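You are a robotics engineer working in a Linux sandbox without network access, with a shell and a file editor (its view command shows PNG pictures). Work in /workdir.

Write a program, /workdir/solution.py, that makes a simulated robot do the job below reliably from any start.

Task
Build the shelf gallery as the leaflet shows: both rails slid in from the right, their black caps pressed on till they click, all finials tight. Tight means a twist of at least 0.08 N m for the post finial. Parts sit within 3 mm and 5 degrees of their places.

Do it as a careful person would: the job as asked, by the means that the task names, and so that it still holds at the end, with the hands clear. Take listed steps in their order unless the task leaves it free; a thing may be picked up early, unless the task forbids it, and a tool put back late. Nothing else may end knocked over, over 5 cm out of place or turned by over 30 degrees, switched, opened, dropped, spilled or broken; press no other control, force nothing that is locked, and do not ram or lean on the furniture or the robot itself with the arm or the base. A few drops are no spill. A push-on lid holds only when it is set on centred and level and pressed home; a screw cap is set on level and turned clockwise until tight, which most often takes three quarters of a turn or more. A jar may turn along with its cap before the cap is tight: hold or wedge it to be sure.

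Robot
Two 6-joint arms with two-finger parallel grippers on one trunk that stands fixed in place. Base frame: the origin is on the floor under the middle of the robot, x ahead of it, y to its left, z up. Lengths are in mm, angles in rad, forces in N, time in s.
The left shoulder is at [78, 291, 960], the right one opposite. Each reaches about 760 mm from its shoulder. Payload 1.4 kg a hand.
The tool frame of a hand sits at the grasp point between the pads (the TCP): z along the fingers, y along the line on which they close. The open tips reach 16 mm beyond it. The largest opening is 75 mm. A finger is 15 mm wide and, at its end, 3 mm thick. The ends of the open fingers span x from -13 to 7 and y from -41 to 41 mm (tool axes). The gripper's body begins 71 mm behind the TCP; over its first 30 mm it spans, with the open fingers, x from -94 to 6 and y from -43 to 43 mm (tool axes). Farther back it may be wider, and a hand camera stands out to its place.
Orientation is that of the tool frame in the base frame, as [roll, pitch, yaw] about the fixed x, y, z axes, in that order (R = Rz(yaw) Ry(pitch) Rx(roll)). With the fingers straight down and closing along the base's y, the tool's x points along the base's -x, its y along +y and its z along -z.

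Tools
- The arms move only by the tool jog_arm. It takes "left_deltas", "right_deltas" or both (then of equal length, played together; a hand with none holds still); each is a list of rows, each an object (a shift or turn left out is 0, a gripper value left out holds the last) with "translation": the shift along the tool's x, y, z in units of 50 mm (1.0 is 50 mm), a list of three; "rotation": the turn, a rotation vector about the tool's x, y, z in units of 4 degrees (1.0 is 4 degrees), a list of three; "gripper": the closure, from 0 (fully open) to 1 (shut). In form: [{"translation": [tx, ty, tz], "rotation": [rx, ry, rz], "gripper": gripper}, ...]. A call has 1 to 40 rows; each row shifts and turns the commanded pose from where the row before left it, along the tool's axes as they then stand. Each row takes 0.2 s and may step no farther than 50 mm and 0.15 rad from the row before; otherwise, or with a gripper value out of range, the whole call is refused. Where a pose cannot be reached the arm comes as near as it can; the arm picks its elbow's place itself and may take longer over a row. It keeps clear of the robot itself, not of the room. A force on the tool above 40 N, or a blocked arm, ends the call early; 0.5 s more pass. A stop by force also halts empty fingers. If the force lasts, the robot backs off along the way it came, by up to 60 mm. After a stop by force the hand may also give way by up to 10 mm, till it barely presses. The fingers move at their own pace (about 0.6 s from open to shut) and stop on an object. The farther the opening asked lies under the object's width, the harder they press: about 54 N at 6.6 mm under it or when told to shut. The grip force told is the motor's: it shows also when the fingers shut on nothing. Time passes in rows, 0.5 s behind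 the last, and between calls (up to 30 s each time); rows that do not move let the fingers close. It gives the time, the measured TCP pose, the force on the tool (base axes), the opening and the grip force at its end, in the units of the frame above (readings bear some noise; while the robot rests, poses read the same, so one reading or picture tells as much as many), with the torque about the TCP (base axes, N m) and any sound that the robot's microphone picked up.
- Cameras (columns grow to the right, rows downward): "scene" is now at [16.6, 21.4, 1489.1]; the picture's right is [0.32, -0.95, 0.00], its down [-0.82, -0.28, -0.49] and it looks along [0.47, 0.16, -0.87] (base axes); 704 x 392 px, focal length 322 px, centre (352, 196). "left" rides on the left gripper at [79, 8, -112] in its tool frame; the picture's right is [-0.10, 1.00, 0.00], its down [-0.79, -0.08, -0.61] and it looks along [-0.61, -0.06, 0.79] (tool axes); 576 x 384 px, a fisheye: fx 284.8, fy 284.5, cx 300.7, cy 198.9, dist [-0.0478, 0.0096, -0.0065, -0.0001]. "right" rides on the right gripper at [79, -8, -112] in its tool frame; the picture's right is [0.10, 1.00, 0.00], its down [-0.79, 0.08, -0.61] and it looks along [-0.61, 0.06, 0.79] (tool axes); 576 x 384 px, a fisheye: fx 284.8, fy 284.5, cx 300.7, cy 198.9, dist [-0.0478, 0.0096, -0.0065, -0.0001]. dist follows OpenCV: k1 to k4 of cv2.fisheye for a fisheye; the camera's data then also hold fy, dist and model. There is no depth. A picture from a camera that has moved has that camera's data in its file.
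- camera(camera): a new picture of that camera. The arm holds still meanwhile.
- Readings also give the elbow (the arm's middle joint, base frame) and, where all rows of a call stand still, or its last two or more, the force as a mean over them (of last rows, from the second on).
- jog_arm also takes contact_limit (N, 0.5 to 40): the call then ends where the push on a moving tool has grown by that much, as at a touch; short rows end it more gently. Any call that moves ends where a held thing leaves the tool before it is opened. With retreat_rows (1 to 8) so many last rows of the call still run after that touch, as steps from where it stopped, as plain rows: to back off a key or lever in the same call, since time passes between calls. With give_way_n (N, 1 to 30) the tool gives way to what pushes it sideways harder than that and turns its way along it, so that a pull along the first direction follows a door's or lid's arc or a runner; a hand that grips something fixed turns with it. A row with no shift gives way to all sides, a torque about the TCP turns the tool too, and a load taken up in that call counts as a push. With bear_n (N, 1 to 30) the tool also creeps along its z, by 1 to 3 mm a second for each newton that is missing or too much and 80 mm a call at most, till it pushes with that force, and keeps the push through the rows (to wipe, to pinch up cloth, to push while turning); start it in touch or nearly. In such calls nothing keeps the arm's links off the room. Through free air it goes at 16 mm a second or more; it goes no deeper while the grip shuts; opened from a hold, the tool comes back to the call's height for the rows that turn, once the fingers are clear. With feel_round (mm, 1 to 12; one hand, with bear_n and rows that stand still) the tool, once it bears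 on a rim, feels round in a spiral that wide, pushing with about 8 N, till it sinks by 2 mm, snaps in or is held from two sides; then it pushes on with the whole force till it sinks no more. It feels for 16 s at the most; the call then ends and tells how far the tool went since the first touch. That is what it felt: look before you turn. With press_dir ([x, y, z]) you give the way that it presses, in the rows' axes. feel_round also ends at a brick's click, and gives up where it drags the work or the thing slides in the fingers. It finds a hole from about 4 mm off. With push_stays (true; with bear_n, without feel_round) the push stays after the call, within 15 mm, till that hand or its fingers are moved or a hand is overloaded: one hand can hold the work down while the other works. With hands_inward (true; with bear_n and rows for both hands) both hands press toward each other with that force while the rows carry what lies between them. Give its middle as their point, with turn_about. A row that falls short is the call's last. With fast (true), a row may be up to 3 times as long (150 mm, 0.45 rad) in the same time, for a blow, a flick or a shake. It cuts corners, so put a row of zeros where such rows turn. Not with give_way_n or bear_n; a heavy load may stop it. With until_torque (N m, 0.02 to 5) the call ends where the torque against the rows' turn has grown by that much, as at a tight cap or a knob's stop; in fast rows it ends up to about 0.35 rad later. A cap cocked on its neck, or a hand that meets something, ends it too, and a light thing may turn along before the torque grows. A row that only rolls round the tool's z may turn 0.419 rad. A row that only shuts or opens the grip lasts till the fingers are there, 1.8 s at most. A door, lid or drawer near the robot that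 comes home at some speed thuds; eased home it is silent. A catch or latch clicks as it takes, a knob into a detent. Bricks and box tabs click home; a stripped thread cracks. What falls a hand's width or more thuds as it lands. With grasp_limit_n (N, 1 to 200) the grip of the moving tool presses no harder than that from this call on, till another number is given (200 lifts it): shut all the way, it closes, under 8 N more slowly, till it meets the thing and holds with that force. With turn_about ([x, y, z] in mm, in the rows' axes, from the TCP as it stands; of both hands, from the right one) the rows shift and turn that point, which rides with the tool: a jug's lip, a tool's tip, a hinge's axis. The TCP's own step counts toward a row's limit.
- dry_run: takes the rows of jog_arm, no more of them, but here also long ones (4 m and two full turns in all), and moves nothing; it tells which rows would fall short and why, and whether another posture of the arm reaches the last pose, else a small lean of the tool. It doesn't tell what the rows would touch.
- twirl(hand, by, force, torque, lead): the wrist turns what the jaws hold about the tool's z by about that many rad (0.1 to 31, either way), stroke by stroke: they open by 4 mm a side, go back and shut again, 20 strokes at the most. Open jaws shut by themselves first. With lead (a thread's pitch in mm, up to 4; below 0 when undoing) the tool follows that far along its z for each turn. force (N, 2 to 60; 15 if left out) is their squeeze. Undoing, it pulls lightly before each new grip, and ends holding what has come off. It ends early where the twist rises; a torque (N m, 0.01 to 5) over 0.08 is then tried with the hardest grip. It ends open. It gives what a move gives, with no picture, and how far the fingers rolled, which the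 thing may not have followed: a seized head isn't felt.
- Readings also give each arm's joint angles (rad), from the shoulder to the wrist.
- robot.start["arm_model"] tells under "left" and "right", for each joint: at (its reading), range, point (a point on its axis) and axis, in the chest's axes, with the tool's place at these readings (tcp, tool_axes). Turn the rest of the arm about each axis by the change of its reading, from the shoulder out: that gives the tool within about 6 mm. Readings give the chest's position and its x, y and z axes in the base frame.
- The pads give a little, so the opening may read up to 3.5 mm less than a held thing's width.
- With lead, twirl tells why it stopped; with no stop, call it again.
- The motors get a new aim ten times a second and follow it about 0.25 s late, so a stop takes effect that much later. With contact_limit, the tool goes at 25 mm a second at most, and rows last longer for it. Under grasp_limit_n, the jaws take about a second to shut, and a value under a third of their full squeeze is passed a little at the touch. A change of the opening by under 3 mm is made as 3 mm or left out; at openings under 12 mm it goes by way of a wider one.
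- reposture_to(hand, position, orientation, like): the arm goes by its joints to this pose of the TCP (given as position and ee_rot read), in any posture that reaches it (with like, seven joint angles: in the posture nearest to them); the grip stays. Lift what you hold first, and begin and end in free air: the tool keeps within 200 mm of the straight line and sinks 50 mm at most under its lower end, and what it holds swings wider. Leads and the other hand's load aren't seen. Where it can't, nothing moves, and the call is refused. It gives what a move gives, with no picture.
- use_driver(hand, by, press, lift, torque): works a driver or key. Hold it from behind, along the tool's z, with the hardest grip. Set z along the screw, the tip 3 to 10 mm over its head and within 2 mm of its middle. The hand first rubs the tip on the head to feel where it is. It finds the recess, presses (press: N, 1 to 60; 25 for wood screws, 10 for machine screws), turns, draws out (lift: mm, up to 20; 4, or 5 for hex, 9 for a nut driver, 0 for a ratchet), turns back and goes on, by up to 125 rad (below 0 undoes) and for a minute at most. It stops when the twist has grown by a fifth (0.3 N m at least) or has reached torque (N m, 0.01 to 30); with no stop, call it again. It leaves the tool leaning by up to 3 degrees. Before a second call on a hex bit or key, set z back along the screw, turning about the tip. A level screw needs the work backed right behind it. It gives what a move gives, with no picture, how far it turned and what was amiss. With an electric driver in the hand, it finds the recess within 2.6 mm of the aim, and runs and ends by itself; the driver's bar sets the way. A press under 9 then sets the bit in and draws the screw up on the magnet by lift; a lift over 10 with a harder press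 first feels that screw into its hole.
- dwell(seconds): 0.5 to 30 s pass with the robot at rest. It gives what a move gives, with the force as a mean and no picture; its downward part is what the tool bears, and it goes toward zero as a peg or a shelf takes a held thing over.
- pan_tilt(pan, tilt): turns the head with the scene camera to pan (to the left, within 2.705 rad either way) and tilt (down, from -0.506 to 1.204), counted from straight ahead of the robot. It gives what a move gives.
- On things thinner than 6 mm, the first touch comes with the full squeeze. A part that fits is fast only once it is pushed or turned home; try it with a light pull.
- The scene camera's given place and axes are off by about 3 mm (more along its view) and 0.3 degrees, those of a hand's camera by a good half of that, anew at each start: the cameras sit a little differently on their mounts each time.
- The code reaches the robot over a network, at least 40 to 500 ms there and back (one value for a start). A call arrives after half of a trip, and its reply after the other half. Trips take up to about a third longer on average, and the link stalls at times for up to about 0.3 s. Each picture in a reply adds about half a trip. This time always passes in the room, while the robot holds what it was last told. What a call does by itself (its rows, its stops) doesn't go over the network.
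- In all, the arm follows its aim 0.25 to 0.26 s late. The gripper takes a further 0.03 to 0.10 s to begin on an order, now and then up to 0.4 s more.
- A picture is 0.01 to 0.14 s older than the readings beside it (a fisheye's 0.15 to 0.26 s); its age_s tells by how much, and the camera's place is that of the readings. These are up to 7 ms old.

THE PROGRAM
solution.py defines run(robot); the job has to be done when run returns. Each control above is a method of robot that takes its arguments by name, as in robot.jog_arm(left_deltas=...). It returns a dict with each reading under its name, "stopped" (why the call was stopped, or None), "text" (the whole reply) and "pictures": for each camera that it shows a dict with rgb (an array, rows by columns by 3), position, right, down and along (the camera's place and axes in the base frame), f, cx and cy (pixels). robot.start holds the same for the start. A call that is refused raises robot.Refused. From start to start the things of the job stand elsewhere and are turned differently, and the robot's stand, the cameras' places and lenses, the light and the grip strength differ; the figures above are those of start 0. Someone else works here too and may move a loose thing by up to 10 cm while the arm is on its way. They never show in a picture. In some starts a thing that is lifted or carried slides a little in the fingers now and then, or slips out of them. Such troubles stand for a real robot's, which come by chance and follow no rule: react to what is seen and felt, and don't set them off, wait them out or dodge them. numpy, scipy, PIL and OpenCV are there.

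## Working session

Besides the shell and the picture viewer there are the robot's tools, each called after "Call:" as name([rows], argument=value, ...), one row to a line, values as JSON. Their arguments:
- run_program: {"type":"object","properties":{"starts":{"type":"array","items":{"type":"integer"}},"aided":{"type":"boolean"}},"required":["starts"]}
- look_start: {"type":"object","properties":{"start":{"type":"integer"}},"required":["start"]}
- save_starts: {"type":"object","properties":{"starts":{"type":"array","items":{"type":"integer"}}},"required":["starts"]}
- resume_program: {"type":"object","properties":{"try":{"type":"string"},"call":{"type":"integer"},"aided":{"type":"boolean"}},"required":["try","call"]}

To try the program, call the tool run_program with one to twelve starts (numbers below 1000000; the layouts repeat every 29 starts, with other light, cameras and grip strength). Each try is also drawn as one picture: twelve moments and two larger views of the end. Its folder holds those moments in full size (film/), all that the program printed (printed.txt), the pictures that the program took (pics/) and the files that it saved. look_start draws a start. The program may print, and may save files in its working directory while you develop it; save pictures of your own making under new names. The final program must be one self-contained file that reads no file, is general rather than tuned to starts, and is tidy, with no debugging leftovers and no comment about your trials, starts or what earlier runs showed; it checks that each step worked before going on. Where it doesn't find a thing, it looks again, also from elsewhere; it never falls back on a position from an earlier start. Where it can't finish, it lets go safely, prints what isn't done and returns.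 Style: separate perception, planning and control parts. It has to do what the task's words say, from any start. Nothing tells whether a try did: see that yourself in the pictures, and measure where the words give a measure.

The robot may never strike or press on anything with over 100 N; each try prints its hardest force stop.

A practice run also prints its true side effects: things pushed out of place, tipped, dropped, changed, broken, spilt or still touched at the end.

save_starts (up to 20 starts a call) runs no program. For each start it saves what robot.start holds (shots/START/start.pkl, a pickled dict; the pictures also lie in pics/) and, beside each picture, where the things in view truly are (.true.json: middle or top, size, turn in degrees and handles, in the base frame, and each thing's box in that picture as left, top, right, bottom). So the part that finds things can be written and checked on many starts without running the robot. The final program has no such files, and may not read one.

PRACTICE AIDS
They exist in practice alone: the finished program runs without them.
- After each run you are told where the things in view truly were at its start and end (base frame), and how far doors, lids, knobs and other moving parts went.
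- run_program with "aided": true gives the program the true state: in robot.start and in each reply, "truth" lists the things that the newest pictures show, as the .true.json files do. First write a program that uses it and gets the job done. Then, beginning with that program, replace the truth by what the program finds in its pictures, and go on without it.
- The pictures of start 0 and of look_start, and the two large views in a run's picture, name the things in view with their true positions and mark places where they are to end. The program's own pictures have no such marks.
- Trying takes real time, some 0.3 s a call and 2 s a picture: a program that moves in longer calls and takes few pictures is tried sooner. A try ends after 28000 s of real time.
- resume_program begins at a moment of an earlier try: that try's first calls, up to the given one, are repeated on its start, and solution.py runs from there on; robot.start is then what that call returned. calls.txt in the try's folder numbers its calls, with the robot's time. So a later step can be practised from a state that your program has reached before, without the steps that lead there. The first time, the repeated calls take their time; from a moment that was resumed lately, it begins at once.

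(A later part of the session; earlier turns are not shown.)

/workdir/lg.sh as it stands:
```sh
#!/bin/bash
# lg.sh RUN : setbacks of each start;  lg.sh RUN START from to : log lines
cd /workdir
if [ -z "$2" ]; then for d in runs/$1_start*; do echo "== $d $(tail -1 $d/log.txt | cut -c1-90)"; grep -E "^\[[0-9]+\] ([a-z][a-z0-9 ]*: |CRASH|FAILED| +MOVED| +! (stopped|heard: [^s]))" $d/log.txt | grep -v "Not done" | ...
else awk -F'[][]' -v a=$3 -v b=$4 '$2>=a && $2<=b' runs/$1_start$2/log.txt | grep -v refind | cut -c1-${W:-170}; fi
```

```bash
cd /workdir && cat src/handle.py src/bench.py
```

```text
# ----------------------------------------------------------------------------
# Control: taking, carrying and setting down parts
# ----------------------------------------------------------------------------
class Handler(Bench):
    """Brings parts into the hand that can fit them."""

    def on_table(self, thing, slack=1.0):
        return Freedom(thing, vec(4, 4, 1.2) * slack, (0.6, 0.6, slack * min(8.0, 200 / thing.shape.radius)))

    def in_hand(self, thing, lone_view):
        """The hand's own camera can hardly tell how far off the part is."""
        turn, arm = (0.8, 2.5, 0.8) if thing.kind in (POST, RAIL) else (2, 5, 2), thing.parent
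        sight = arm.pose @ pose(rot_y(math.atan2(-arm.model.mount[0, 3], -arm.model.mount[2, 3])))
        return Freedom(thing, (2.5, 0.8, 0.8 if lone_view else 2.5), turn, sight)

    def sight_lying(self, view, thing):
        """A survey of a part that is about to be taken."""
        way = np.zeros(3) if thing.seat is None else self.board.pose[:3, :3] @ thing.seat.way
        shifts = [d * way for d in (-8, 8) if way.any()] + list(ring(10, 0, 6))
        return search([view], self.things, thing, [shifted(thing.pose, s) for s in shifts], lambda: [self.on_table(thing)])

    def sight_held(self, views, arm, board_freedom):
        """A survey of the board and of the part in the hand, which may have slid or swung between the fingers."""
        slides = [pose(p=p[[0, 2, 1]]) for p in np.vstack([ring(7, 0, 6), ring(14, 0, 10)])]
        swings = [pose(rot_y(math.radians(a))) for a in (6, -6, 12, -12)]
        starts = [arm.pose @ T @ arm.held.local for T in slides + swings]
        return search(views, self.things, arm.held, starts, lambda: [board_freedom, self.in_hand(arm.held, len(views) == 1)])

    def take(self, thing, arm, grasp, width, slack=4.5):
        """Grips a part with the tool at `grasp` in its frame; the fingers have to stop within `slack` of `width`."""
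        gap = width + FINGER_ROOM
        self.travel(arm, plan_standoff(self.room(arm, alone=True), thing.pose @ grasp, gap), gap)
        view = self.look(arm)
        survey = self.sight_lying(view, thing)
        if not (survey.confirms(thing, LIKELY) or survey.confirms(thing, 0.3) and survey.filling(thing) > 0.75):
            raise Astray("the %s is not where it was" % thing.kind.name)
        survey.commit()
        if thing.kind in (CAP, FINIAL) and thing.seat is None and restance(view, self.things, thing):
            raise Setback("the %s lies otherwise than thought" % thing.kind.name)
        shorter = thing.pose @ grasp @ np.array([pose(p=-back * UP) for back in np.arange(0, 3.1, 0.5)])
        T = shorter[(joint_margin(arm.model.rough_joints(shorter)) > 0.005).argmax()]
        arm.settle(shifted(T, -min(pose_gap(T, arm.pose)[0], 30) * T[:3, 2]), 2.0, 2)
        for rise in (0, 1.5, 3, 4.5):
            arm.settle(shifted(T, rise * UP), 1.2, 4, pace=0.25)
            arm.grip()
            print('   grip', d6(T, arm.pose), 'gap', arm.gap)
            if arm.gap < width + 1.5:
                break
            arm.open(gap)
        if not width - slack < arm.gap < width + 1.5:
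            self.let_go(arm, gap)
            raise Astray("the fingers missed the %s" % thing.kind.name)
        unaligned = untwist(inverse(arm.pose) @ thing.pose @ grasp) * vec(1, 0, 1, 0, 1, 0)
        way = UP if thing.seat is None else self.board.pose[:3, :3] @ thing.seat.way
        thing.parent, thing.local, thing.seat, arm.held = arm, twist(unaligned) @ inverse(grasp), None, thing
        arm.move(shifted(T, 25 * way), 0.25)

    def let_go(self, arm, gap, out=None):
        """Opens the fingers without load on them and draws them back; a part is left so far `out` of its seat."""
        arm.relax()
        thing, arm.held = arm.held, None
        if thing is not None:
            self.place(thing, out)
        arm.open(gap)
        arm.move(plan_standoff(self.room(arm), arm.pose, gap), 0.25)

    def set_down(self, arm, targets, stance, costs=0.0):
        """Sets the part in the hand down in the handiest of some poses."""
        thing, gap = arm.held, arm.gap + FINGER_ROOM
        tools = targets @ inverse(thing.local)
        costs = costs + rate_tools(self.room(arm, alone=True), with_approach(tools), gap, 0.0)
        if not np.isfinite(costs.min()):
            raise Setback("no way to set the %s down" % thing.kind.name)
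        T, target = tools[costs.argmin()], targets[costs.argmin()]
        self.travel(arm, shifted(T, 25 * UP))
        arm.settle(shifted(T, 5 * UP), 1.5, 3, pace=0.25)
        arm.press(Push(shifted(T, -UP), -1.5 * UP, apply(target, thing.shape.middle)), pace=0.15)
        self.let_go(arm, gap)
        thing.pose, thing.stance = shifted(target, (thing.pose - target)[:3, 3] * vec(1, 1, 0)), stance

    def rest(self, arm, T, stance):
        """Sets the part in the hand down at T, turned about its own axis as suits the arm."""
        self.set_down(arm, T @ np.array([pose(rot_z(a)) for a in GRASPS[arm.held.kind].spins]), stance)

    def room_when_built(self, arm):
        built = [Thing(seat.kind, self.board.pose @ seat.pose) for seat in POST_SEATS + RAIL_SEATS + FINIAL_SEATS]
        return Room(arm.model, built + [t for t in self.things if t.kind.top is not None], self.clutter)

    def within_reach(self, thing):
        return any(rate_grasps(self.room_when_built(arm), GRASPS[thing.kind], [thing.pose]).min() < 6
                   for arm in self.arms.values())

    def haul(self, thing):
        """Catches hold of a part as it lies and draws it nearer. Returns whether there is a way to."""
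        plans = [(*plan_catch(self.room(arm, [thing], alone=True), thing), arm) for arm in self.arms.values()]
        cost, T, arm = min(plans, key=lambda plan: plan[0])
        others, grasp = [t for t in self.things if t is not thing], inverse(thing.pose) @ T
        targets, costs = haul_targets(thing, T, arm.side, *free_spots(others, self.clutter, self.area))
        costs += rate_tools(self.room_when_built(arm), [targets @ grasp], CATCH_WIDTH, 0.0)
        if not np.isfinite(cost + costs.min()):
            return False
        self.take(thing, arm, grasp, CATCH_WIDTH, CATCH_WIDTH - 8)
        self.set_down(arm, targets, thing.stance, costs)
        return True

    def plan(self, thing, goal_costs):
        rooms = {side: self.room(arm, [thing], alone=True) for side, arm in self.arms.items()}
        return plan_hop(rooms, thing, goal_costs, lambda: resting_places(thing, self.things, self.clutter, self.area))

    def seated(self, seat):
        return next((t for t in self.things if t.seat is seat and t.parent is self.board), None)

    def fetch(self, seat, rate, sides=tuple(ARM_BASE)):
        """Passes a part on till the arm on one of the sides holds it in a way that suits the seat; returns that arm.

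        `rate(room)` gives the costs of the grasps at the seat for the room's arm."""
        for arm in self.arms.values():
            if arm.held is not None:
                return arm
        parts = [self.seated(seat)] if self.seated(seat) else [t for t in self.things if t.kind is seat.kind and t.parent is None]
        if not parts:
            raise Astray("no loose %s is to be seen" % seat.kind.name)
        goal_costs = {side: rate(self.room(self.arms[side], parts[:1] * bool(parts[0].seat), alone=True)) for side in sides}
        for _ in range(4):
            hops = [(hop, part) for part in parts for hop in [self.plan(part, goal_costs)] if hop is not None]
            if not hops:
                break
            hop, part = min(hops, key=lambda entry: entry[0].cost)
            arm = self.arms[hop.side]
            self.take(part, arm, hop.grasp, hop.width)
            if hop.target is None:
                return arm
            self.rest(arm, hop.target, hop.stance)
            parts = [part]
        if any(self.haul(part) for part in parts if part.kind in CATCH_POINTS and part.parent is None):
            raise Astray("a %s had to be drawn nearer first" % seat.kind.name)
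        raise Astray("no way to bring a %s to its place" % seat.kind.name)

    def best_spin(self, arm, seat, spins, outs, force=np.zeros(3)):
        """Of like turns of the held part about its axis, the one that suits the arm best while it goes into the seat."""
        stages = [self.board.pose @ np.array([seat.at(out, a) for a in spins]) @ inverse(arm.held.local) for out in outs]
        cost = rate_tools(self.room(arm, alone=True), with_approach(stages[0]) + stages[1:], arm.gap + 10, 0.0)
        if not np.isfinite(cost.min()):
            raise Setback("the %s can't be brought to its place as it is held" % arm.held.kind.name)
        usable = np.isfinite(cost)
        cost[usable] += rate_giving(arm.model, stages[0][usable], (self.board.pose @ seat.pose)[:3, 3], force)
        return spins[cost.argmin()]

    @contextlib.contextmanager
    def entering(self, arm, seat):
        """While the held part goes into a seat. After a setback it is drawn out again, or left there if it sticks."""
        part, begun, way = arm.held, arm.pose, self.board.pose[:3, :3] @ seat.way
        part.seat = seat
        try:
            yield
        except Setback:
            if arm.held is part and not arm.empty():
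                arm.relax()
                if arm.draw(shifted(arm.pose, way * ((begun - arm.pose)[:3, 3] @ way + 10))):
                    part.seat = None
                else:
                    self.let_go(arm, arm.gap + FINGER_ROOM, max(seat.out(inverse(self.board.pose) @ part.pose), 0))
            raise

    def gauge(self, arm, points, axis=None, enough=1.0):
        """The board's pose as this arm finds it near some points. A part that it holds is measured too,
        with the help of the other hand's camera, for going in along `axis`."""
        held, focus, views = arm.held, points.mean(0), []
        if held is not None:
            eye = (arm.pose @ arm.model.mount)[:3, 3]
            bodies = [(t.shape, t.pose) for t in self.things] + arm.bodies()[:2]
            known = insight(eye, focus) * max(share_seen(eye, points, bodies), 0.3) * self.look(arm).shows(points).mean()
            views = self.watch(arm.partner, points, [held], known, axis, enough)
        views.insert(0, self.look(arm))
        for _ in range(4):
            freedom = board_about(self.board, focus)
            survey = self.sight_held(views, arm, freedom) if held else Survey(views, [freedom], self.things, (12, 6, 3.5, 2.5))
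            frame = survey.pose_of(self.board)
            change = untwist(inverse(self.board.pose) @ frame) * vec(1, 1, 0, 0, 0, 1)
            moved = np.linalg.norm(change[:2]) > 5 or abs(change[5]) > 0.01
            self.board.pose = self.board.pose @ twist(change * (1 if moved else 0.4))
            if not moved:
                break
        if not survey.confirms(self.board, 0.55):
            raise Astray("the board is not where it was")
        if held is not None:
            if not survey.confirms(held, 0.42):
                raise Setback("the %s is not in the hand as thought" % held.kind.name)
            held.pose = survey.pose_of(held)
        return frame


# ----------------------------------------------------------------------------
# Control: both arms at the table, looking and travelling
# ----------------------------------------------------------------------------
def stand(x, y, z, yaw, lean):
    return pose(tool_down(math.radians(yaw), math.radians(lean)), vec(x, y, z))


PARKING = {"left": stand(260, 470, 990, 35, 5), "right": stand(260, -470, 990, -35, 5)}
LOOKOUTS = {"left": [stand(*p) for p in ((330, 200, 930, -15, 25), (300, 80, 900, -10, 0), (450, 130, 890, -50, 20),
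                                         (540, 250, 900, -60, 40), (590, 400, 900, 0, 45), (480, 360, 890, 50, 15),
                                         (420, 570, 900, 20, 30), (290, 480, 900, 45, 0), (270, 320, 900, -5, 0))],
            "right": [stand(*p) for p in ((350, -80, 930, 25, 25), (300, -110, 900, 10, 0), (440, 0, 890, 60, 30),
                                          (540, -130, 900, 60, 40), (590, -230, 900, 0, 45), (470, -150, 890, -35, 15),
                                          (430, -360, 900, 70, 30), (380, -330, 900, 5, 15))]}


class Bench:
    """The arms, and what is known of the things on the table. `fast` holds the seats that are finished."""

    def __init__(self, robot):
        self.robot = robot
        self.arms = {side: Arm(robot, side) for side in ARM_BASE}
        self.arms["left"].partner, self.arms["right"].partner = self.arms["right"], self.arms["left"]
        self.things, self.board, self.area, self.clutter = [], None, None, None
        self.fast, self.shunned, self.tours = set(), [], 0

    @staticmethod
    def sweep(arm, T):
        """Moves between poses that are high over the table."""
        arm.swing(joint_steps([arm.q, arm.joints_for(T)], 0.05)[1:])

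    def tour(self, arm):
        """Views from all round the table; each further tour takes them from somewhat other places."""
        views, sway = [], self.tours * 2.4
        for T in LOOKOUTS[arm.side]:
            if self.tours:
                T = pose(rot_z(0.3 * math.sin(sway)) @ T[:3, :3], T[:3, 3] + 25 * heading(sway) + 15 * UP)
            if joint_margin(arm.model.joints(T)) > 0.03 or not self.tours:
                if self.board is None:
                    self.sweep(arm, T)
                    views.append(arm.look())
                elif self.try_travel(arm, T, arm.OPEN):
                    views.append(self.look(arm))
        return views

    def calibrate(self):
        """Finds the board, and on it the errors of both arms. Returns the views taken."""
        views = []
        for arm in self.arms.values():
            self.sweep(arm.partner, PARKING[arm.partner.side])
            own = self.tour(arm)
            fit_mount(arm.model, own[:4])
            arm.model.calibrated = True
            views += own
        self.tours += 1
        for view in views:
            view.update()
        board = calibrate_on_board(views, board_guesses(views))
        if board is None:
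            raise Astray("the board is not to be seen")
        for arm in self.arms.values():
            arm.locate(arm.read)
        self.board, self.area = Thing(BOARD, board, BOARD.stances[0]), table_area(views)
        self.things = [self.board]
        return views

    def review(self):
        """Finds the board again and checks the parts on it that aren't fast. Returns the views taken."""
        views = []
        for arm in self.arms.values():
            if arm.held is None:
                self.park(arm.partner)
                views += self.tour(arm)
        self.tours += 1
        if not views or not refind_board(views, self.things, self.board):
            raise Astray("the board is not to be seen")
        for part in self.things:
            if part.parent is self.board and part.seat not in self.fast:
                out = locate_in_seat(views, self.things, part)
                if out is not None or part.kind is not RAIL or solidity(views, part) < 0:
                    self.place(part, out)
        return views

    def survey(self):
        """Looks over the table with the hand cameras and finds the kit.

        A thing that isn't found again keeps its place, unless the views show that it has left."""
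        views = self.calibrate() if self.board is None else self.review()
        loose = [t for t in self.things[1:] if t.parent is None]
        self.things = [t for t in self.things if t not in loose]
        for kind in (HOLDER, RAIL_REST, CAP_REST, RAIL, POST, FINIAL, CAP):
            wanted = kind.count - sum(t.kind is kind for t in self.things)
            found = find(views, self.things, kind, wanted, self.area) if wanted else []
            found += [t for t in loose if t.kind is kind and solidity(views, t) > -0.2 and not any(overlap(t, f) for f in found)]
            self.things += found[:wanted]
        self.clutter = self.clutter or Clutter(views, self.things, self.area)

    def place(self, part, out):
        """Notes how far a part stands out of its seat; None means that it isn't there."""
        if out is None:
            part.attach(None)
            part.seat = None
        else:
            part.parent, part.local = self.board, part.seat.at(out)

    def room(self, arm, without=(), alone=False):
        things = [t for t in self.things if t not in without and t is not arm.held]
        return Room(arm.model, things, self.clutter, None if alone else arm.partner, self.shunned)

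    def try_travel(self, arm, T, gap=None, insist=False):
        """Brings the tool to T if there is a clear route, or, if it insists, a narrow one.

        An empty hand changes its opening to `gap` on the way."""
        if arm.adrift:
            arm.anchor()
        goal, widest, room = arm.joints_for(T), max(arm.gap, gap or 0), self.room(arm)
        if room.other_clearance(T[None])[0] < 10:
            return False
        route = plan_route(room, arm.q, goal, widest, arm.held, 0.08)
        if route is None and insist:
            route = plan_route(room, arm.q, goal, widest, arm.held, 0.025)
        if route is None:
            return False
        path = joint_steps([arm.q] + route, 0.03)
        if not arm.may_swing(path[1:]):
            return False
        clear = minimum_filter1d(room.clearance(path, widest, arm.held), 5)
        arm.swing(path[1:], np.clip(clear / 70, 0.2, 1.0 if arm.held is None else 0.7)[1:], gap)
        arm.anchor(30.0)
        return True

    def travel(self, arm, T, gap=None):
        """Brings the tool to T; an idle arm that is in the way is parked first."""
        other = arm.partner
        if not self.try_travel(arm, T, gap):
            if other.held is None and not self.parked(other):
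                self.try_travel(other, PARKING[other.side], insist=True)
            if not self.try_travel(arm, T, gap, insist=True):
                self.shunned += [T] * 3
                raise Setback("no clear way for the %s arm" % arm.side)

    def parked(self, arm):
        return pose_gap(arm.pose, PARKING[arm.side])[0] < 50

    def park(self, arm):
        if not self.parked(arm):
            self.travel(arm, PARKING[arm.side])

    def make_way(self, arm, tools):
        """Parks the other arm if it is near any of the tool poses that this one is about to pass."""
        if self.room(arm).other_clearance(np.array(tools)).min() < 20:
            self.park(arm.partner)

    def look(self, arm):
        return arm.look(arm.partner.bodies())

    def watch(self, arm, points, without=(), known=np.zeros((3, 3)), axis=np.zeros(3), enough=1.0):
        """Views of some points, for which the arm finds itself lookouts till their place is known well enough."""
        bodies = [(t.shape, t.pose) for t in self.things if t not in without] + arm.partner.bodies()
        views = []
        while len(views) < 2 and doubt(known, axis) > enough:
            for T, then in plan_lookouts(self.room(arm), arm.pose, points, bodies, known, axis):
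                if doubt(then, axis) < 0.8 * doubt(known, axis) and self.try_travel(arm, T, arm.OPEN):
                    views.append(self.look(arm))
                    known = then
                    break
            else:
                break
        return views

    def inspect(self, arm, part):
        """How far a part stands out of its seat, as this arm, or else the other, sees it from close by."""
        way = self.board.pose[:3, :3] @ part.seat.way
        points = apply(part.pose, ring(6, {POST: 50, RAIL: 4}.get(part.kind, 12), 4))
        views = self.watch(arm, points, [part], 20 * (np.eye(3) - np.outer(way, way)), enough=1.1)
        out = locate_in_seat(views or [self.look(arm)], self.things, part)
        if out is None and arm.partner.held is None:
            self.park(arm)
            out = locate_in_seat(self.watch(arm.partner, points, [part], enough=1.3), self.things, part)
        if out is None:
            raise Astray("the %s is not to be seen in its place" % part.seat.name)
        self.place(part, out)
        return out
```

```bash
cd /workdir && cat src/scene.py
```

```text
# ----------------------------------------------------------------------------
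# Perception: the things on the table, and refining their poses from views
# ----------------------------------------------------------------------------
SURE, LIKELY = 0.62, 0.45


class Stance:
    """A way in which a part rests. Cut at `level` over the ground it shows a length by width footprint;
    `poses` are those that the part may have with that footprint on the origin and along x."""

    def __init__(self, name, level, footprint, poses, on_table=False):
        self.name, self.level, self.footprint, self.poses, self.on_table = name, level, footprint, poses, on_table


def upright(*turns):
    return [pose(rot_z(math.radians(a))) for a in turns]


def lying(middle, height, droop, turns=(0, 180), spins=(0,)):
    """Poses on the side, with the point `middle` of the axis at `height` and the far end `droop` degrees down."""
    axes = [rot_z(math.radians(a)) @ rot_y(math.radians(90 + droop)) @ rot_z(math.radians(b))
            for a in turns for b in spins]
    return [pose(R, UP * height - R[:, 2] * middle) for R in axes]


class Kind:
    """`top` is the height of the face on which parts may rest, for kinds that have one."""

    def __init__(self, name, shape, count, stances, top=None):
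        self.name, self.shape, self.count, self.stances, self.top = name, shape, count, stances, top


BOARD = Kind("board", BOARD_SHAPE, 1, [Stance("flat", 22, (400, 140), upright(0, 180), True)], BOARD_TOP)
HOLDER = Kind("post holder", HOLDER_SHAPE, 1, [Stance("flat", 22, (130, 110), upright(0, 90), True)], 24.0)
RAIL_REST = Kind("rail rest", RAIL_REST_SHAPE, 1, [Stance("flat", 8, (220, 90), upright(0), True)], 6.0)
CAP_REST = Kind("cap rest", CAP_REST_SHAPE, 1, [Stance("flat", 8, (90, 40), upright(0), True)], 8.4)
RAIL = Kind("rail", RAIL_SHAPE, 2, [Stance("racked", 20, (360, 8), lying(RAIL_LENGTH / 2, 20, 0), True),
                                    Stance("lying", 6, (360, 8), lying(RAIL_LENGTH / 2, 6, 0.6))])
POST = Kind("post", POST_SHAPE, 5, [Stance("upright", 60, (20, 20), upright(0, 30, 60, 90, 120, 150)),
                                    Stance("lying", 12, (88, 20), lying(46, 10.6, 2.9, spins=(0, 90)))])
FINIAL = Kind("finial", FINIAL_SHAPE, 5, [Stance("lying", 10, (32, 20), lying(16, 10, 5.5, range(0, 360, 45))),
                                          Stance("upright", 12, (22, 22), upright(0))])
CAP = Kind("cap", CAP_SHAPE, 2, [Stance("lying", 8, (24, 15), lying(12, 7.6, 0, range(0, 360, 45))),
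                                 Stance("upright", 12, (16, 16), upright(0))])
HEAD = Kind("rail's head", HEAD_SHAPE, 2, [])
STUB = Kind("shaft behind a supposed head", STUB_SHAPE, 0, [])
END_FOR_END = pose(rot_x(math.pi), UP * RAIL_LENGTH)


class Thing:
    """A part or fixture. It rests in a stance, or rides with its `parent`: the board, or an arm.
    `seat` is the place on the board in which it sits, or into which it is going."""

    def __init__(self, kind, T, stance=None):
        self.kind, self.shape, self.stance = kind, kind.shape, stance
        self.parent, self.local, self.seat = None, T, None

    @property
    def pose(self):
        return self.local if self.parent is None else self.parent.pose @ self.local

    @pose.setter
    def pose(self, T):
        self.local = T if self.parent is None else inverse(self.parent.pose) @ T

    @property
    def middle(self):
        return apply(self.pose, self.shape.middle)

    def attach(self, parent):
        T = self.pose
        self.parent = parent
        self.pose = T


class Freedom:
    """How far a thing may be from its believed pose: spreads of shift (mm) and turn (degrees) in a pivot frame."""

    def __init__(self, thing, shift, turn, pivot=None):
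        self.thing, self.spread = thing, np.concatenate([shift, np.radians(turn)])
        self.pivot = pose(p=thing.middle) if pivot is None else pivot


class Survey:
    """The poses of some things that fit a few views best. `commit` takes them over."""

    CAMERA_SPREAD = vec(0.7, 0.7, 0.7, 0.003, 0.003, 0.003)

    def __init__(self, views, freedoms, things, reaches=(8, 4, 2.5), spacing=4.0):
        self.views, self.freedoms = views, freedoms
        self.believed = {thing: thing.pose for thing in list(things) + [f.thing for f in freedoms]}
        self.slots = {f.thing: k for k, f in enumerate(freedoms)}
        self.moving = [t for t in self.believed if t in self.slots or t.parent in self.slots]
        self.pairs = [(k, thing) for k, view in enumerate(views) for thing in self.moving if view.may_show(thing)]
        sightings = [Sighting(views[k].picture, thing.shape, lambda x, k=k, t=thing: self._seen(k, t, x),
                              lambda x, k=k, t=thing: self._others(k, t, x)) for k, thing in self.pairs]
        cameras = [self.CAMERA_SPREAD * (1 if view.model is views[0].model else 3) for view in views[1:]]
        prior = np.concatenate([f.spread for f in freedoms] + cameras)
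        self.fit = Fit(sightings, prior, reaches=reaches, spacing=spacing)

    def pose_of(self, thing, x=None):
        x = self.fit.x if x is None else x
        T = self.believed[thing]
        for mover in (thing, thing.parent):
            if mover in self.slots:
                k = self.slots[mover]
                pivot = self.freedoms[k].pivot
                T = pivot @ twist(x[6 * k:6 * k + 6]) @ inverse(pivot) @ T
        return T

    def _from_base(self, k, x):
        at = 6 * (len(self.freedoms) + k - 1)
        return self.views[k].from_base if k == 0 else twist(x[at:at + 6]) @ self.views[k].from_base

    def _seen(self, k, thing, x):
        return self._from_base(k, x) @ self.pose_of(thing, x)

    def _others(self, k, thing, x):
        from_base = self._from_base(k, x)
        bodies = [(t.shape, self.pose_of(t, x)) for t in self.believed if t is not thing] + self.views[k].occluders
        return [(shape, from_base @ T) for shape, T in bodies]

    def support(self, thing):
        """The share that the pictures bear out of the visible edges of a thing and of what is fixed to it,
        and how many samples these make."""
        rows = [(s, e) for (_, t), s, e in zip(self.pairs, self.fit.support, self.fit.extent)
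                if t is thing or t.parent is thing and t not in self.slots]
        support, extent = np.sum(rows, axis=0) if rows else (0.0, 0.0)
        return support / max(extent, 1e-6), extent

    def filling(self, thing):
        """The share of the thing's visible area that has its material's colour."""
        total, count = 0.0, 1e-6
        for k, view in enumerate(self.views):
            if (k, thing) in self.pairs:
                v, u = np.nonzero(silhouette(view.lens, [(thing.shape, self._seen(k, thing, self.fit.x))]))
                every = slice(None, None, len(u) // 400 + 1)
                uv = np.column_stack([u, v])[every][view.picture.blocked[v, u][every] == 0]
                bodies = [(thing.shape, self._seen(k, thing, self.fit.x))] + self._others(k, thing, self.fit.x)
                uv = uv[first_hit(bodies, view.lens.rays(uv))[1] == 0]
                total += view.picture.looks_like(thing.shape.material)[uv[:, 1], uv[:, 0]].sum()
                count += len(uv)
        return total / count

    def merit(self, thing):
        return self.support(thing)[0] * min(self.filling(thing) / 0.6, 1.0)

    def confirms(self, thing, share=0.5, extent=12):
        found, length = self.support(thing)
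        return found > share and length > extent

    def commit(self):
        poses = {thing: self.pose_of(thing) for thing in self.moving}
        for thing in sorted(poses, key=lambda t: t.parent is not None):
            thing.pose = poses[thing]


def search(views, things, part, starts, freedoms):
    """The survey that shows a part best, begun from one pose after the other till there is no doubt.

    `freedoms()` gives the freedoms for the part as it then lies."""
    def survey_from(T):
        part.pose = T
        survey = Survey(views, freedoms(), things, (12, 6, 3.5, 2.5))
        share, extent = survey.support(part)
        return (share - 0.35) * extent, survey

    was = part.pose
    merit, best = survey_from(was)
    for T in starts:
        if best.confirms(part, SURE):
            break
        rival, survey = survey_from(T)
        if rival > max(1.2 * merit, 3):
            merit, best = survey_from(survey.pose_of(part))
    part.pose = was
    return best


class Seat:
    """A part's place in the board's frame. The part comes out of it along `way`."""

    def __init__(self, name, kind, T):
        self.name, self.kind, self.pose = name, kind, T
        self.way = T[:3, 2] * (-1 if kind is RAIL else 1)

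    def at(self, out, spin=0.0):
        return shifted(self.pose, out * self.way) @ pose(rot_z(spin))

    def out(self, local):
        return (local - self.pose)[:3, 3] @ self.way


POST_SEATS = [Seat("post %d" % (k + 1), POST, pose(p=socket - UP * TENON)) for k, socket in enumerate(SOCKETS)]
FINIAL_SEATS = [Seat("finial %d" % (k + 1), FINIAL, seat.at(POST_TOP)) for k, seat in enumerate(POST_SEATS)]
RAIL_SEATS = [Seat(name + " rail", RAIL, pose(rot_y(-math.pi / 2), SOCKETS[-1] + vec(POST_WIDTH / 2 + RAIL_HEAD, 0, z - TENON)))
              for name, z in zip(("lower", "upper"), POST_HOLES)]
CAP_SEATS = [Seat("cap of the " + seat.name, CAP, seat.at(CAP_DEPTH - RAIL_LENGTH)) for seat in RAIL_SEATS]


def board_about(board, point):
    return Freedom(board, (3, 3, 2), (0.25, 0.25, 0.4), pose(p=point))


def shaft_goes_on(views, things, T):
    """Whether a rail's shaft is seen behind what looks like its head at T."""
    stub = Thing(STUB, T)
    survey = Survey(views, [Freedom(stub, (2, 2, 0.1), (2, 2, 0.1), T)], things)
    return survey.support(stub)[1] > 6 and survey.merit(stub) > 0.3


def sight_in_seat(views, things, part, outs, least):
    """How far a part stands out of its seat, searched for from each of `outs`; None if it isn't there."""
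    board, seat, others, found = part.parent, part.seat, [t for t in things if t is not part], [(least, None)]
    for out in outs:
        probe = Thing(HEAD if part.kind is RAIL else part.kind, seat.at(out))
        probe.parent = board
        chosen, play = best_views(views, probe, 4), 0.8 + out / 80
        if chosen:
            freedoms = [board_about(board, probe.middle), Freedom(probe, (play, play, 4), (0.7, 0.7, 2.5), probe.pose)]
            survey = Survey(chosen, freedoms, others, (10, 6, 3.5, 2.5))
            merit, T = survey.merit(probe), survey.pose_of(probe)
            if survey.support(probe)[1] > 6 and survey.confirms(board) and merit > least:
                if part.kind is not RAIL or not shaft_goes_on(chosen, others, T):
                    found.append((merit, seat.out(inverse(survey.pose_of(board)) @ T)))
    return max(found, key=lambda entry: entry[0])[1]


def locate_in_seat(views, things, part):
    """Like `sight_in_seat`, from near where the part is believed to be; a rail is then sought all along its way."""
    out, (step, least) = part.seat.out(part.local), (8, 0.4) if part.kind is RAIL else (4, LIKELY)
    found = sight_in_seat(views, things, part, {max(round(out + step * k), 0) for k in range(-2, 3)}, least)
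    if found is None and part.kind is RAIL:
        found = sight_in_seat(views, things, part, range(0, 270, step), 0.5)
    return found


# ----------------------------------------------------------------------------
# Perception: finding things in overhead maps made from several views
# ----------------------------------------------------------------------------
def vote(views, material, points, explained=()):
    """From -1 to 1 for each of the points (m, n, 3): whether the views show the material there.

    What is seen of the bodies in `explained` doesn't count."""
    total, weight = 0.0, 0.02
    for view in views:
        clear = 1 - np.maximum(view.picture.blocked, view.mask_of(explained, view.from_base, 2))
        clear[[0, -1]], clear[:, [0, -1]] = 0, 0
        seen = apply(view.from_base, points)
        uv = view.lens.project(seen)
        w = read_along(clear, uv) * (seen[..., 2] > 0) * (300 / np.linalg.norm(seen, axis=-1).clip(200)) ** 2
        total = total + w * (2 * read_along(view.picture.looks_like(material), uv) - 1)
        weight = weight + w
    return (total / weight).astype(np.float32)


def solidity(views, thing):
    """The vote for the least convincing third of a part's axis, or for a fixture's middle."""
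    points = BEADS[thing.kind][:, :3] if thing.kind in BEADS else [thing.shape.middle]
    votes = np.sort(vote(views, thing.shape.material, apply(thing.pose, points)[None])[0])
    return votes[:math.ceil(len(votes) / 3)].mean()


class Overhead:
    """A grid over the table on which the views vote for materials."""

    def __init__(self, views, low, high, cell):
        self.views, self.cell = views, cell
        self.xy = np.stack(np.meshgrid(*[np.arange(a, b, cell) for a, b in zip(low, high)], indexing="ij"), -1)

    def votes(self, material, z, explained=()):
        return vote(self.views, material, np.dstack([self.xy, np.broadcast_to(z, self.xy.shape[:2])]), explained)

    def places(self, votes, length, width, most):
        """The best few (score, x, y, turn) for a footprint with the material inside and not around it."""
        rim = max(8.0, 0.12 * width)
        half = int((math.hypot(length, width) / 2 + rim) / self.cell) + 2
        x, y = np.indices((2 * half + 1,) * 2) * self.cell - half * self.cell
        best, best_turn = np.full(votes.shape, -1.0), np.zeros(votes.shape)
        count = 1 if length == width else int(np.clip(math.pi * length / min(width, 40), 8, 120))
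        for turn in np.arange(count) * math.pi / count:
            u, v = x * math.cos(turn) + y * math.sin(turn), y * math.cos(turn) - x * math.sin(turn)
            out = np.maximum(np.abs(u) - length / 2, np.abs(v) - width / 2)
            inside, around = ramp(out, 0, -self.cell), (out > 2) & (out < rim + 2)
            kernel = (0.6 * inside / inside.sum() - 0.4 * around / around.sum()).astype(np.float32)
            score = cv2.filter2D(votes, -1, kernel, borderType=cv2.BORDER_CONSTANT)
            best_turn[score > best], best = turn, np.maximum(best, score)
        found = []
        while len(found) < most and best.max() > 0.2:
            at = np.unravel_index(best.argmax(), best.shape)
            found.append((best[at], *self.xy[at], best_turn[at]))
            local = (self.xy - self.xy[at]) @ rot_z(best_turn[at])[:2, :2]
            best[(np.abs(local) < vec(length, width) * 0.7 + 4).all(-1)] = -1
        return found


def ground_height(things, xy):
    """Height of what lies under the points: the table, or the top of a fixture."""
    z = np.full(np.shape(xy)[:-1], TABLE_Z)
    for thing in things:
        if thing.kind.top is not None:
            local = (xy - thing.pose[:2, 3]) @ thing.pose[:2, :2]
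            z[(np.abs(local) < thing.shape.corners.max(0)[:2]).all(-1)] = TABLE_Z + thing.kind.top
    return z


def best_views(views, thing, count):
    """The views that show most of a thing, each from a different direction."""
    corners = apply(thing.pose, thing.shape.corners[::max(len(thing.shape.corners) // 16, 1)])
    worth = np.array([view.shows(corners).mean() / np.linalg.norm(view.camera[:3, 3] - thing.middle) for view in views])
    sights = np.array([unit(view.camera[:3, 3] - thing.middle) for view in views])
    chosen = []
    while len(chosen) < count and worth.max(initial=0) > 0:
        k = worth.argmax()
        chosen.append(views[k])
        worth = worth * (1 - 0.5 * ramp(sights @ sights[k], 0.8, 1.0))
        worth[k] = 0
    return chosen


def try_place(views, things, kind, stance, place, slack):
    """The best-fitting thing of a kind at a place on the table, as a list of at most one (merit, thing)."""
    _, x, y, turn = place
    z = TABLE_Z if stance.on_table else float(ground_height(things, vec(x, y)))
    swing = min(20.0, 600 * slack / stance.footprint[0])
    tilt = 0.3 if kind.top else 1.5
    best = None
    for local in stance.poses:
        thing = Thing(kind, pose(rot_z(turn), vec(x, y, z)) @ local, stance)
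        chosen = best_views(views, thing, 4)
        if chosen:
            freedom = Freedom(thing, (5 * slack, 5 * slack, 1.5 * slack), (tilt * slack, tilt * slack, swing))
            survey = Survey(chosen, [freedom], things, (10 * slack, 6, 3.5, 2.5), 5.0)
            share, extent = survey.support(thing)
            if extent > 12 and (best is None or share > best[0]):
                best = share, thing, survey
    if best is None:
        return []
    share, thing, survey = best
    survey.commit()
    merit = survey.merit(thing)
    if kind is RAIL:
        thing.pose = max((thing.pose, thing.pose @ END_FOR_END), key=lambda T: head_evidence(views, things, T))
        merit = (merit + solidity(views, thing)) / 2
    return [(merit, thing)]


def restance(view, things, part):
    """Gives a small part another stance if a close view fits that clearly better. Returns whether it does."""
    others, place = [t for t in things if t is not part], (0, *part.middle[:2], 0)
    tried = [(merit + 0.13 * (stance is part.stance), thing) for stance in part.kind.stances
             for merit, thing in try_place([view], others, part.kind, stance, place, 1.0)]
    merit, found = max(tried, key=lambda entry: entry[0], default=(0, part))
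    if merit < SURE or found.stance is part.stance:
        return False
    part.pose, part.stance = found.pose, found.stance
    return True


def head_evidence(views, things, T):
    """Above zero where the views show a rail's head at T, below where they show that there is none."""
    head = Thing(HEAD, T)
    chosen = best_views(views, head, 4)
    if not chosen:
        return 0.0
    survey = Survey(chosen, [Freedom(head, (1, 1, 3), (1, 1, 1), T)], things)
    return (survey.merit(head) - 0.3) * survey.support(head)[1]


def find(views, things, kind, wanted, area, slack=1.0):
    """Up to `wanted` things of a kind that the views show in an area (two corners), besides the known `things`."""
    overhead = Overhead(views, *area, 2.0 if kind.top is None else 4.0)
    material, tried = kind.shape.material, []
    ground = ground_height(things, overhead.xy)

    def best(least):
        chosen = []
        for merit, thing in sorted(tried, key=lambda entry: -entry[0]):
            if merit > least and not any(overlap(thing, other) for other in list(things) + chosen):
                chosen.append(thing)
        return chosen[:wanted]

    for stance in kind.stances:
        explained = [(t.shape, t.pose) for t in list(things) + best(SURE) if t.shape.material == material]
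        votes = overhead.votes(material, stance.level + (TABLE_Z if stance.on_table else ground), explained)
        for place in overhead.places(votes, *stance.footprint, wanted - len(best(SURE)) + 3):
            tried += try_place(views, list(things) + best(SURE), kind, stance, place, slack)
            if len(best(SURE)) == wanted:
                return best(SURE)
    return best(LIKELY)


def board_guesses(views):
    """Rough poses of the board, either way round, from views of arms that aren't calibrated yet."""
    overhead = Overhead(views, (150, -500), (950, 700), 4.0)
    places = overhead.places(overhead.votes("board", TABLE_Z + BOARD_TOP), *BOARD.stances[0].footprint, 1)
    return [pose(rot_z(turn), vec(x, y, TABLE_Z)) @ local for _, x, y, turn in places for local in BOARD.stances[0].poses]


def refind_board(views, things, board):
    """Follows the board, with what is fitted to it, to where the views show it. Returns whether they do."""
    was, found = board.pose, []
    moved = [T for T in board_guesses(views) if T[:3, 0] @ was[:3, 0] > 0]
    for board.pose in [was] + moved:
        survey = Survey(best_views(views, board, 6), [Freedom(board, (10, 10, 1), (0.1, 0.1, 3))], things, (20, 10, 5, 2.5), 6.0)
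        found.append((survey.support(board)[0], survey.pose_of(board)))
    share, T = max(found, key=lambda entry: entry[0])
    board.pose = pose(rot_z(math.atan2(T[1, 0], T[0, 0])), vec(T[0, 3], T[1, 3], TABLE_Z)) if share > LIKELY else was
    return share > LIKELY


def table_area(views):
    """Two corners of the table top: the largest patch of its colour."""
    overhead = Overhead(views, (100, -800), (1100, 1000), 8.0)
    votes = cv2.blur(overhead.votes("table", TABLE_Z), (3, 3))
    _, labels, stats, _ = cv2.connectedComponentsWithStats((votes > -0.2).astype(np.uint8) & (votes != 0))
    xy = overhead.xy[labels == 1 + stats[1:, cv2.CC_STAT_AREA].argmax()]
    return np.percentile(xy, 0.5, axis=0) - 15, np.percentile(xy, 99.5, axis=0) + 15


def overlap(a, b):
    """Whether two things claim the same room."""
    return min(b.shape.distance(apply(inverse(b.pose), a.middle)), a.shape.distance(apply(inverse(a.pose), b.middle))) < 3.0


class Clutter:
    """Height map of what stands on the table besides the kit. The leaflet leans away from the robot."""

    CELL, SLOPE, HIGHEST = 6.0, 1.4, 270.0

    def __init__(self, views, things, area):
        self.low = area[0] + 45
        overhead = Overhead(views, self.low, area[1] - 45, self.CELL)
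        foreign = overhead.votes("table", TABLE_Z, [(t.shape, t.pose) for t in things]) < -0.6
        foreign = cv2.morphologyEx(foreign.astype(np.uint8), cv2.MORPH_OPEN, np.ones((9, 9), np.uint8))
        foreign[-1] = 1
        behind = np.maximum.accumulate(cv2.dilate(foreign, np.ones((5, 5), np.uint8)), axis=0)
        self.heights = TABLE_Z + np.minimum(np.cumsum(behind, axis=0) * self.CELL * self.SLOPE, self.HIGHEST)

    def height(self, xy):
        cell = np.clip(((xy - self.low) / self.CELL).round().astype(int), 0, np.array(self.heights.shape) - 1)
        return self.heights[cell[..., 0], cell[..., 1]]
```

```bash
cd /workdir && ./lg.sh 054 142 100 260 | cut -c1-170 | head -50; ./lg.sh 054 142 0 3000 | grep -E "DONE|SURVEY" | cut -c1-170; ./lg.sh 054 133 0 3000 | grep -E "DONE" | cut -c1-170
```

```text
[129]     #8 head_evidence r rail's head 0.75/43 [-0.   0.   1.3 -0.1 -0.1 -0. ] cams 0.2 0.3 0.1
[129]     #9 head_evidence l rail's head 0.23/40 [ 0.6 -0.9  1.4  0.   0.1  0. ] cams 0.3 0.4 0.3
[129]     #10 head_evidence r rail's head 0.76/43 [-0.3  0.   2.7  0.  -0.1 -0. ] cams 0.4 0.7 0.3
[129]     #11 head_evidence l rail's head 0.23/43 [0.2 0.1 1.8 0.  0.  0. ] cams 0.1 0.8 0.4
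[129] SURVEY {'board': 1, 'post holder': 1, 'rail rest': 1, 'cap rest': 1, 'rail': 2, 'post': 5, 'finial': 5, 'cap': 2} board [525.  183.5] -92.0
[129]   take post upright [280.2 341.7 778.5] left lean 18 (np.float64(16.0),)
[133]     #12 sight_lying l post 0.83/69 [ 1.3 -1.  -0.7 -0.4  0.1 -0.5] cams
[137]    grip [ 0.8 -1.1  0.3  0.2 -0.1 -0.2] gap 15.8
[140]    ! heard: thud
[140]    ! stopped in row 16 (left hand): the held thing left the tool; the commanded pose is now the measured one
[142] post 5: the post slipped out of the fingers
[142] SETBACK in <lambda> fit_post travel try_travel swing2 swing glide jog
[220]     #15 head_evidence r rail's head 0.56/43 [-0.5 -0.7  0.1 -0.   0.   0. ] cams 0.4 0.7 0.2
[220]     #16 head_evidence l rail's head 0.29/43 [-0.5  1.1  4.5 -0.1 -0.  -0. ] cams 0.2 0.6 0.2
[220]     #17 head_evidence r rail's head 0.75/42 [-0.1  0.1  1.7 -0.1 -0.1 -0. ] cams 0.4 0.2 0.2
[220]     #18 head_evidence l rail's head 0.24/46 [ 0.6 -1.6  2.1  0.1  0.   0. ] cams 0.5 0.4 0.3
[220] SURVEY {'board': 1, 'post holder': 1, 'rail rest': 1, 'cap rest': 1, 'rail': 2, 'post': 5, 'finial': 5, 'cap': 2} board [524.9 182.4] -92.1
[220]   take post upright [411.4 276.2 778.6] left lean 18 (np.float64(16.0),)
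[224]     #19 sight_lying l post 0.86/69 [ 0.4 -1.  -0.5  0.1 -0.4  0.2] cams
[231]    grip [-1.4 -0.3  0.4 -0.1 -0.2 -0.2] gap 15.7
[248]     #20 sight_held l board 0.88/406 [ 0.9 -0.3  0.3 -0.2  0.2  0. ] post 0.70/184 [ 0.5 -0.  -1.5 -0.1  0.4 -0.4] cams 1.7 1.4
[248]     # held err [0.  1.8 0.7]
[253]    post in [0.8 0.5 4.8 0.6 0.5 0.7]
[254]    post [-0.4  1.1  1.5  0.1  0.1  0.3]
[36] SURVEY {'board': 1, 'post holder': 1, 'rail rest': 1, 'cap rest': 1, 'rail': 2, 'post': 5, 'finial': 5, 'cap': 2} board [524.9 182.9] -92.1
[129] SURVEY {'board': 1, 'post holder': 1, 'rail rest': 1, 'cap rest': 1, 'rail': 2, 'post': 5, 'finial': 5, 'cap': 2} board [525.  183.5] -92.0
[220] SURVEY {'board': 1, 'post holder': 1, 'rail rest': 1, 'cap rest': 1, 'rail': 2, 'post': 5, 'finial': 5, 'cap': 2} board [524.9 182.4] -92.1
[262] DONE post 5 t=433 TRUE [-0.2 -2.2  0.4] yaw -1 tilt 0 board [525.0, 183.0]
[296] DONE post 4 t=510 TRUE [-1.2 -0.6  0.4] yaw 0 tilt 0 board [525.0, 183.0]
[327] DONE post 3 t=579 TRUE [-1.2 -0.   0.4] yaw 0 tilt 0 board [525.0, 183.0]
[358] DONE post 2 t=643 TRUE [-0.2  0.6  0.4] yaw 0 tilt 0 board [525.0, 183.0]
[418] DONE post 1 t=753 TRUE [-1.3  2.2  0.4] yaw -1 tilt 0 board [524.0, 183.0]
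[501] DONE lower rail t=898 TRUE [-0.2  0.9 -0.2] yaw -90 tilt 90 board [524.0, 183.0]
[558] DONE cap of the lower rail t=1022 TRUE [-23.3   2.4   2.8] yaw 89 tilt 90 board [524.0, 183.0]
[648] DONE upper rail t=1174 TRUE [-0.2 -0.1 -0.5] yaw -90 tilt 90 board [525.0, 184.0]
[706] DONE cap of the upper rail t=1276 TRUE [-24.3   2.3  -0.5] yaw 81 tilt 90 board [525.0, 184.0]
[874] SURVEY {'board': 1, 'post holder': 1, 'rail rest': 1, 'cap rest': 1, 'rail': 2, 'post': 5, 'finial': 5, 'cap': 2} board [535.7 189. ] -88.9
[1063] SURVEY {'board': 1, 'post holder': 1, 'rail rest': 1, 'cap rest': 1, 'rail': 2, 'post': 5, 'finial': 5, 'cap': 2} board [536.3 189.5] -88.9
[1109] DONE finial 5 t=2043 TRUE [-0.5 -1.6 -0. ] yaw 87 tilt 0 board [536.0, 190.0]
[1280] DONE finial 4 t=2465 TRUE [-0.6 -0.8 -0. ] yaw 70 tilt 0 board [536.0, 190.0]
[1464] DONE finial 3 t=2908 TRUE [ 0.4 -0.  -0. ] yaw -51 tilt 0 board [536.0, 190.0]
[1638] DONE finial 2 t=3319 TRUE [-0.6  0.8 -0. ] yaw -44 tilt 0 board [536.0, 190.0]
[1737] SURVEY {'board': 1, 'post holder': 1, 'rail rest': 1, 'cap rest': 1, 'rail': 2, 'post': 5, 'finial': 5, 'cap': 2} board [535.6 189. ] -89.0
[1920] DONE finial 1 t=3896 TRUE [-0.6  1.6 -0. ] yaw -42 tilt 0 board [536.0, 190.0]
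[71] DONE post 1 t=143 TRUE [-0.3  0.7  0.4] yaw 0 tilt 0 board [537.0, 221.0]
[103] DONE post 2 t=224 TRUE [-0.5  0.3  0.4] yaw 0 tilt 0 board [537.0, 221.0]
[137] DONE post 3 t=304 TRUE [0.3 0.1 0.4] yaw 0 tilt 0 board [537.0, 221.0]
[177] DONE post 4 t=392 TRUE [ 0.2 -0.3  0.4] yaw 0 tilt 0 board [537.0, 221.0]
[215] DONE post 5 t=466 TRUE [ 0.  -0.7  0.4] yaw 1 tilt 0 board [537.0, 221.0]
[305] DONE lower rail t=635 TRUE [ 0.3 -0.2 -0.2] yaw -90 tilt 90 board [537.0, 221.0]
[360] DONE cap of the lower rail t=764 TRUE [-21.7  -2.    2.8] yaw -77 tilt 89 board [537.0, 221.0]
[447] DONE upper rail t=922 TRUE [ 0.1  0.8 -0.5] yaw -90 tilt 90 board [537.0, 221.0]
[491] DONE cap of the upper rail t=1013 TRUE [-28.3   4.8  -0.5] yaw -90 tilt 90 board [537.0, 221.0]
[668] DONE finial 1 t=1468 TRUE [-0.3  0.7 -0. ] yaw 73 tilt 0 board [537.0, 222.0]
[838] DONE finial 2 t=1876 TRUE [-0.5  0.3 -0. ] yaw -21 tilt 0 board [537.0, 221.0]
[1026] DONE finial 3 t=2306 TRUE [-0.6 -0.1 -0. ] yaw -31 tilt 0 board [537.0, 221.0]
[1223] DONE finial 4 t=2748 TRUE [-0.8 -0.5 -0. ] yaw -37 tilt 0 board [537.0, 221.0]
[1387] DONE finial 5 t=3153 TRUE [-1.  -0.9 -0. ] yaw 18 tilt 0 board [537.0, 221.0]
```

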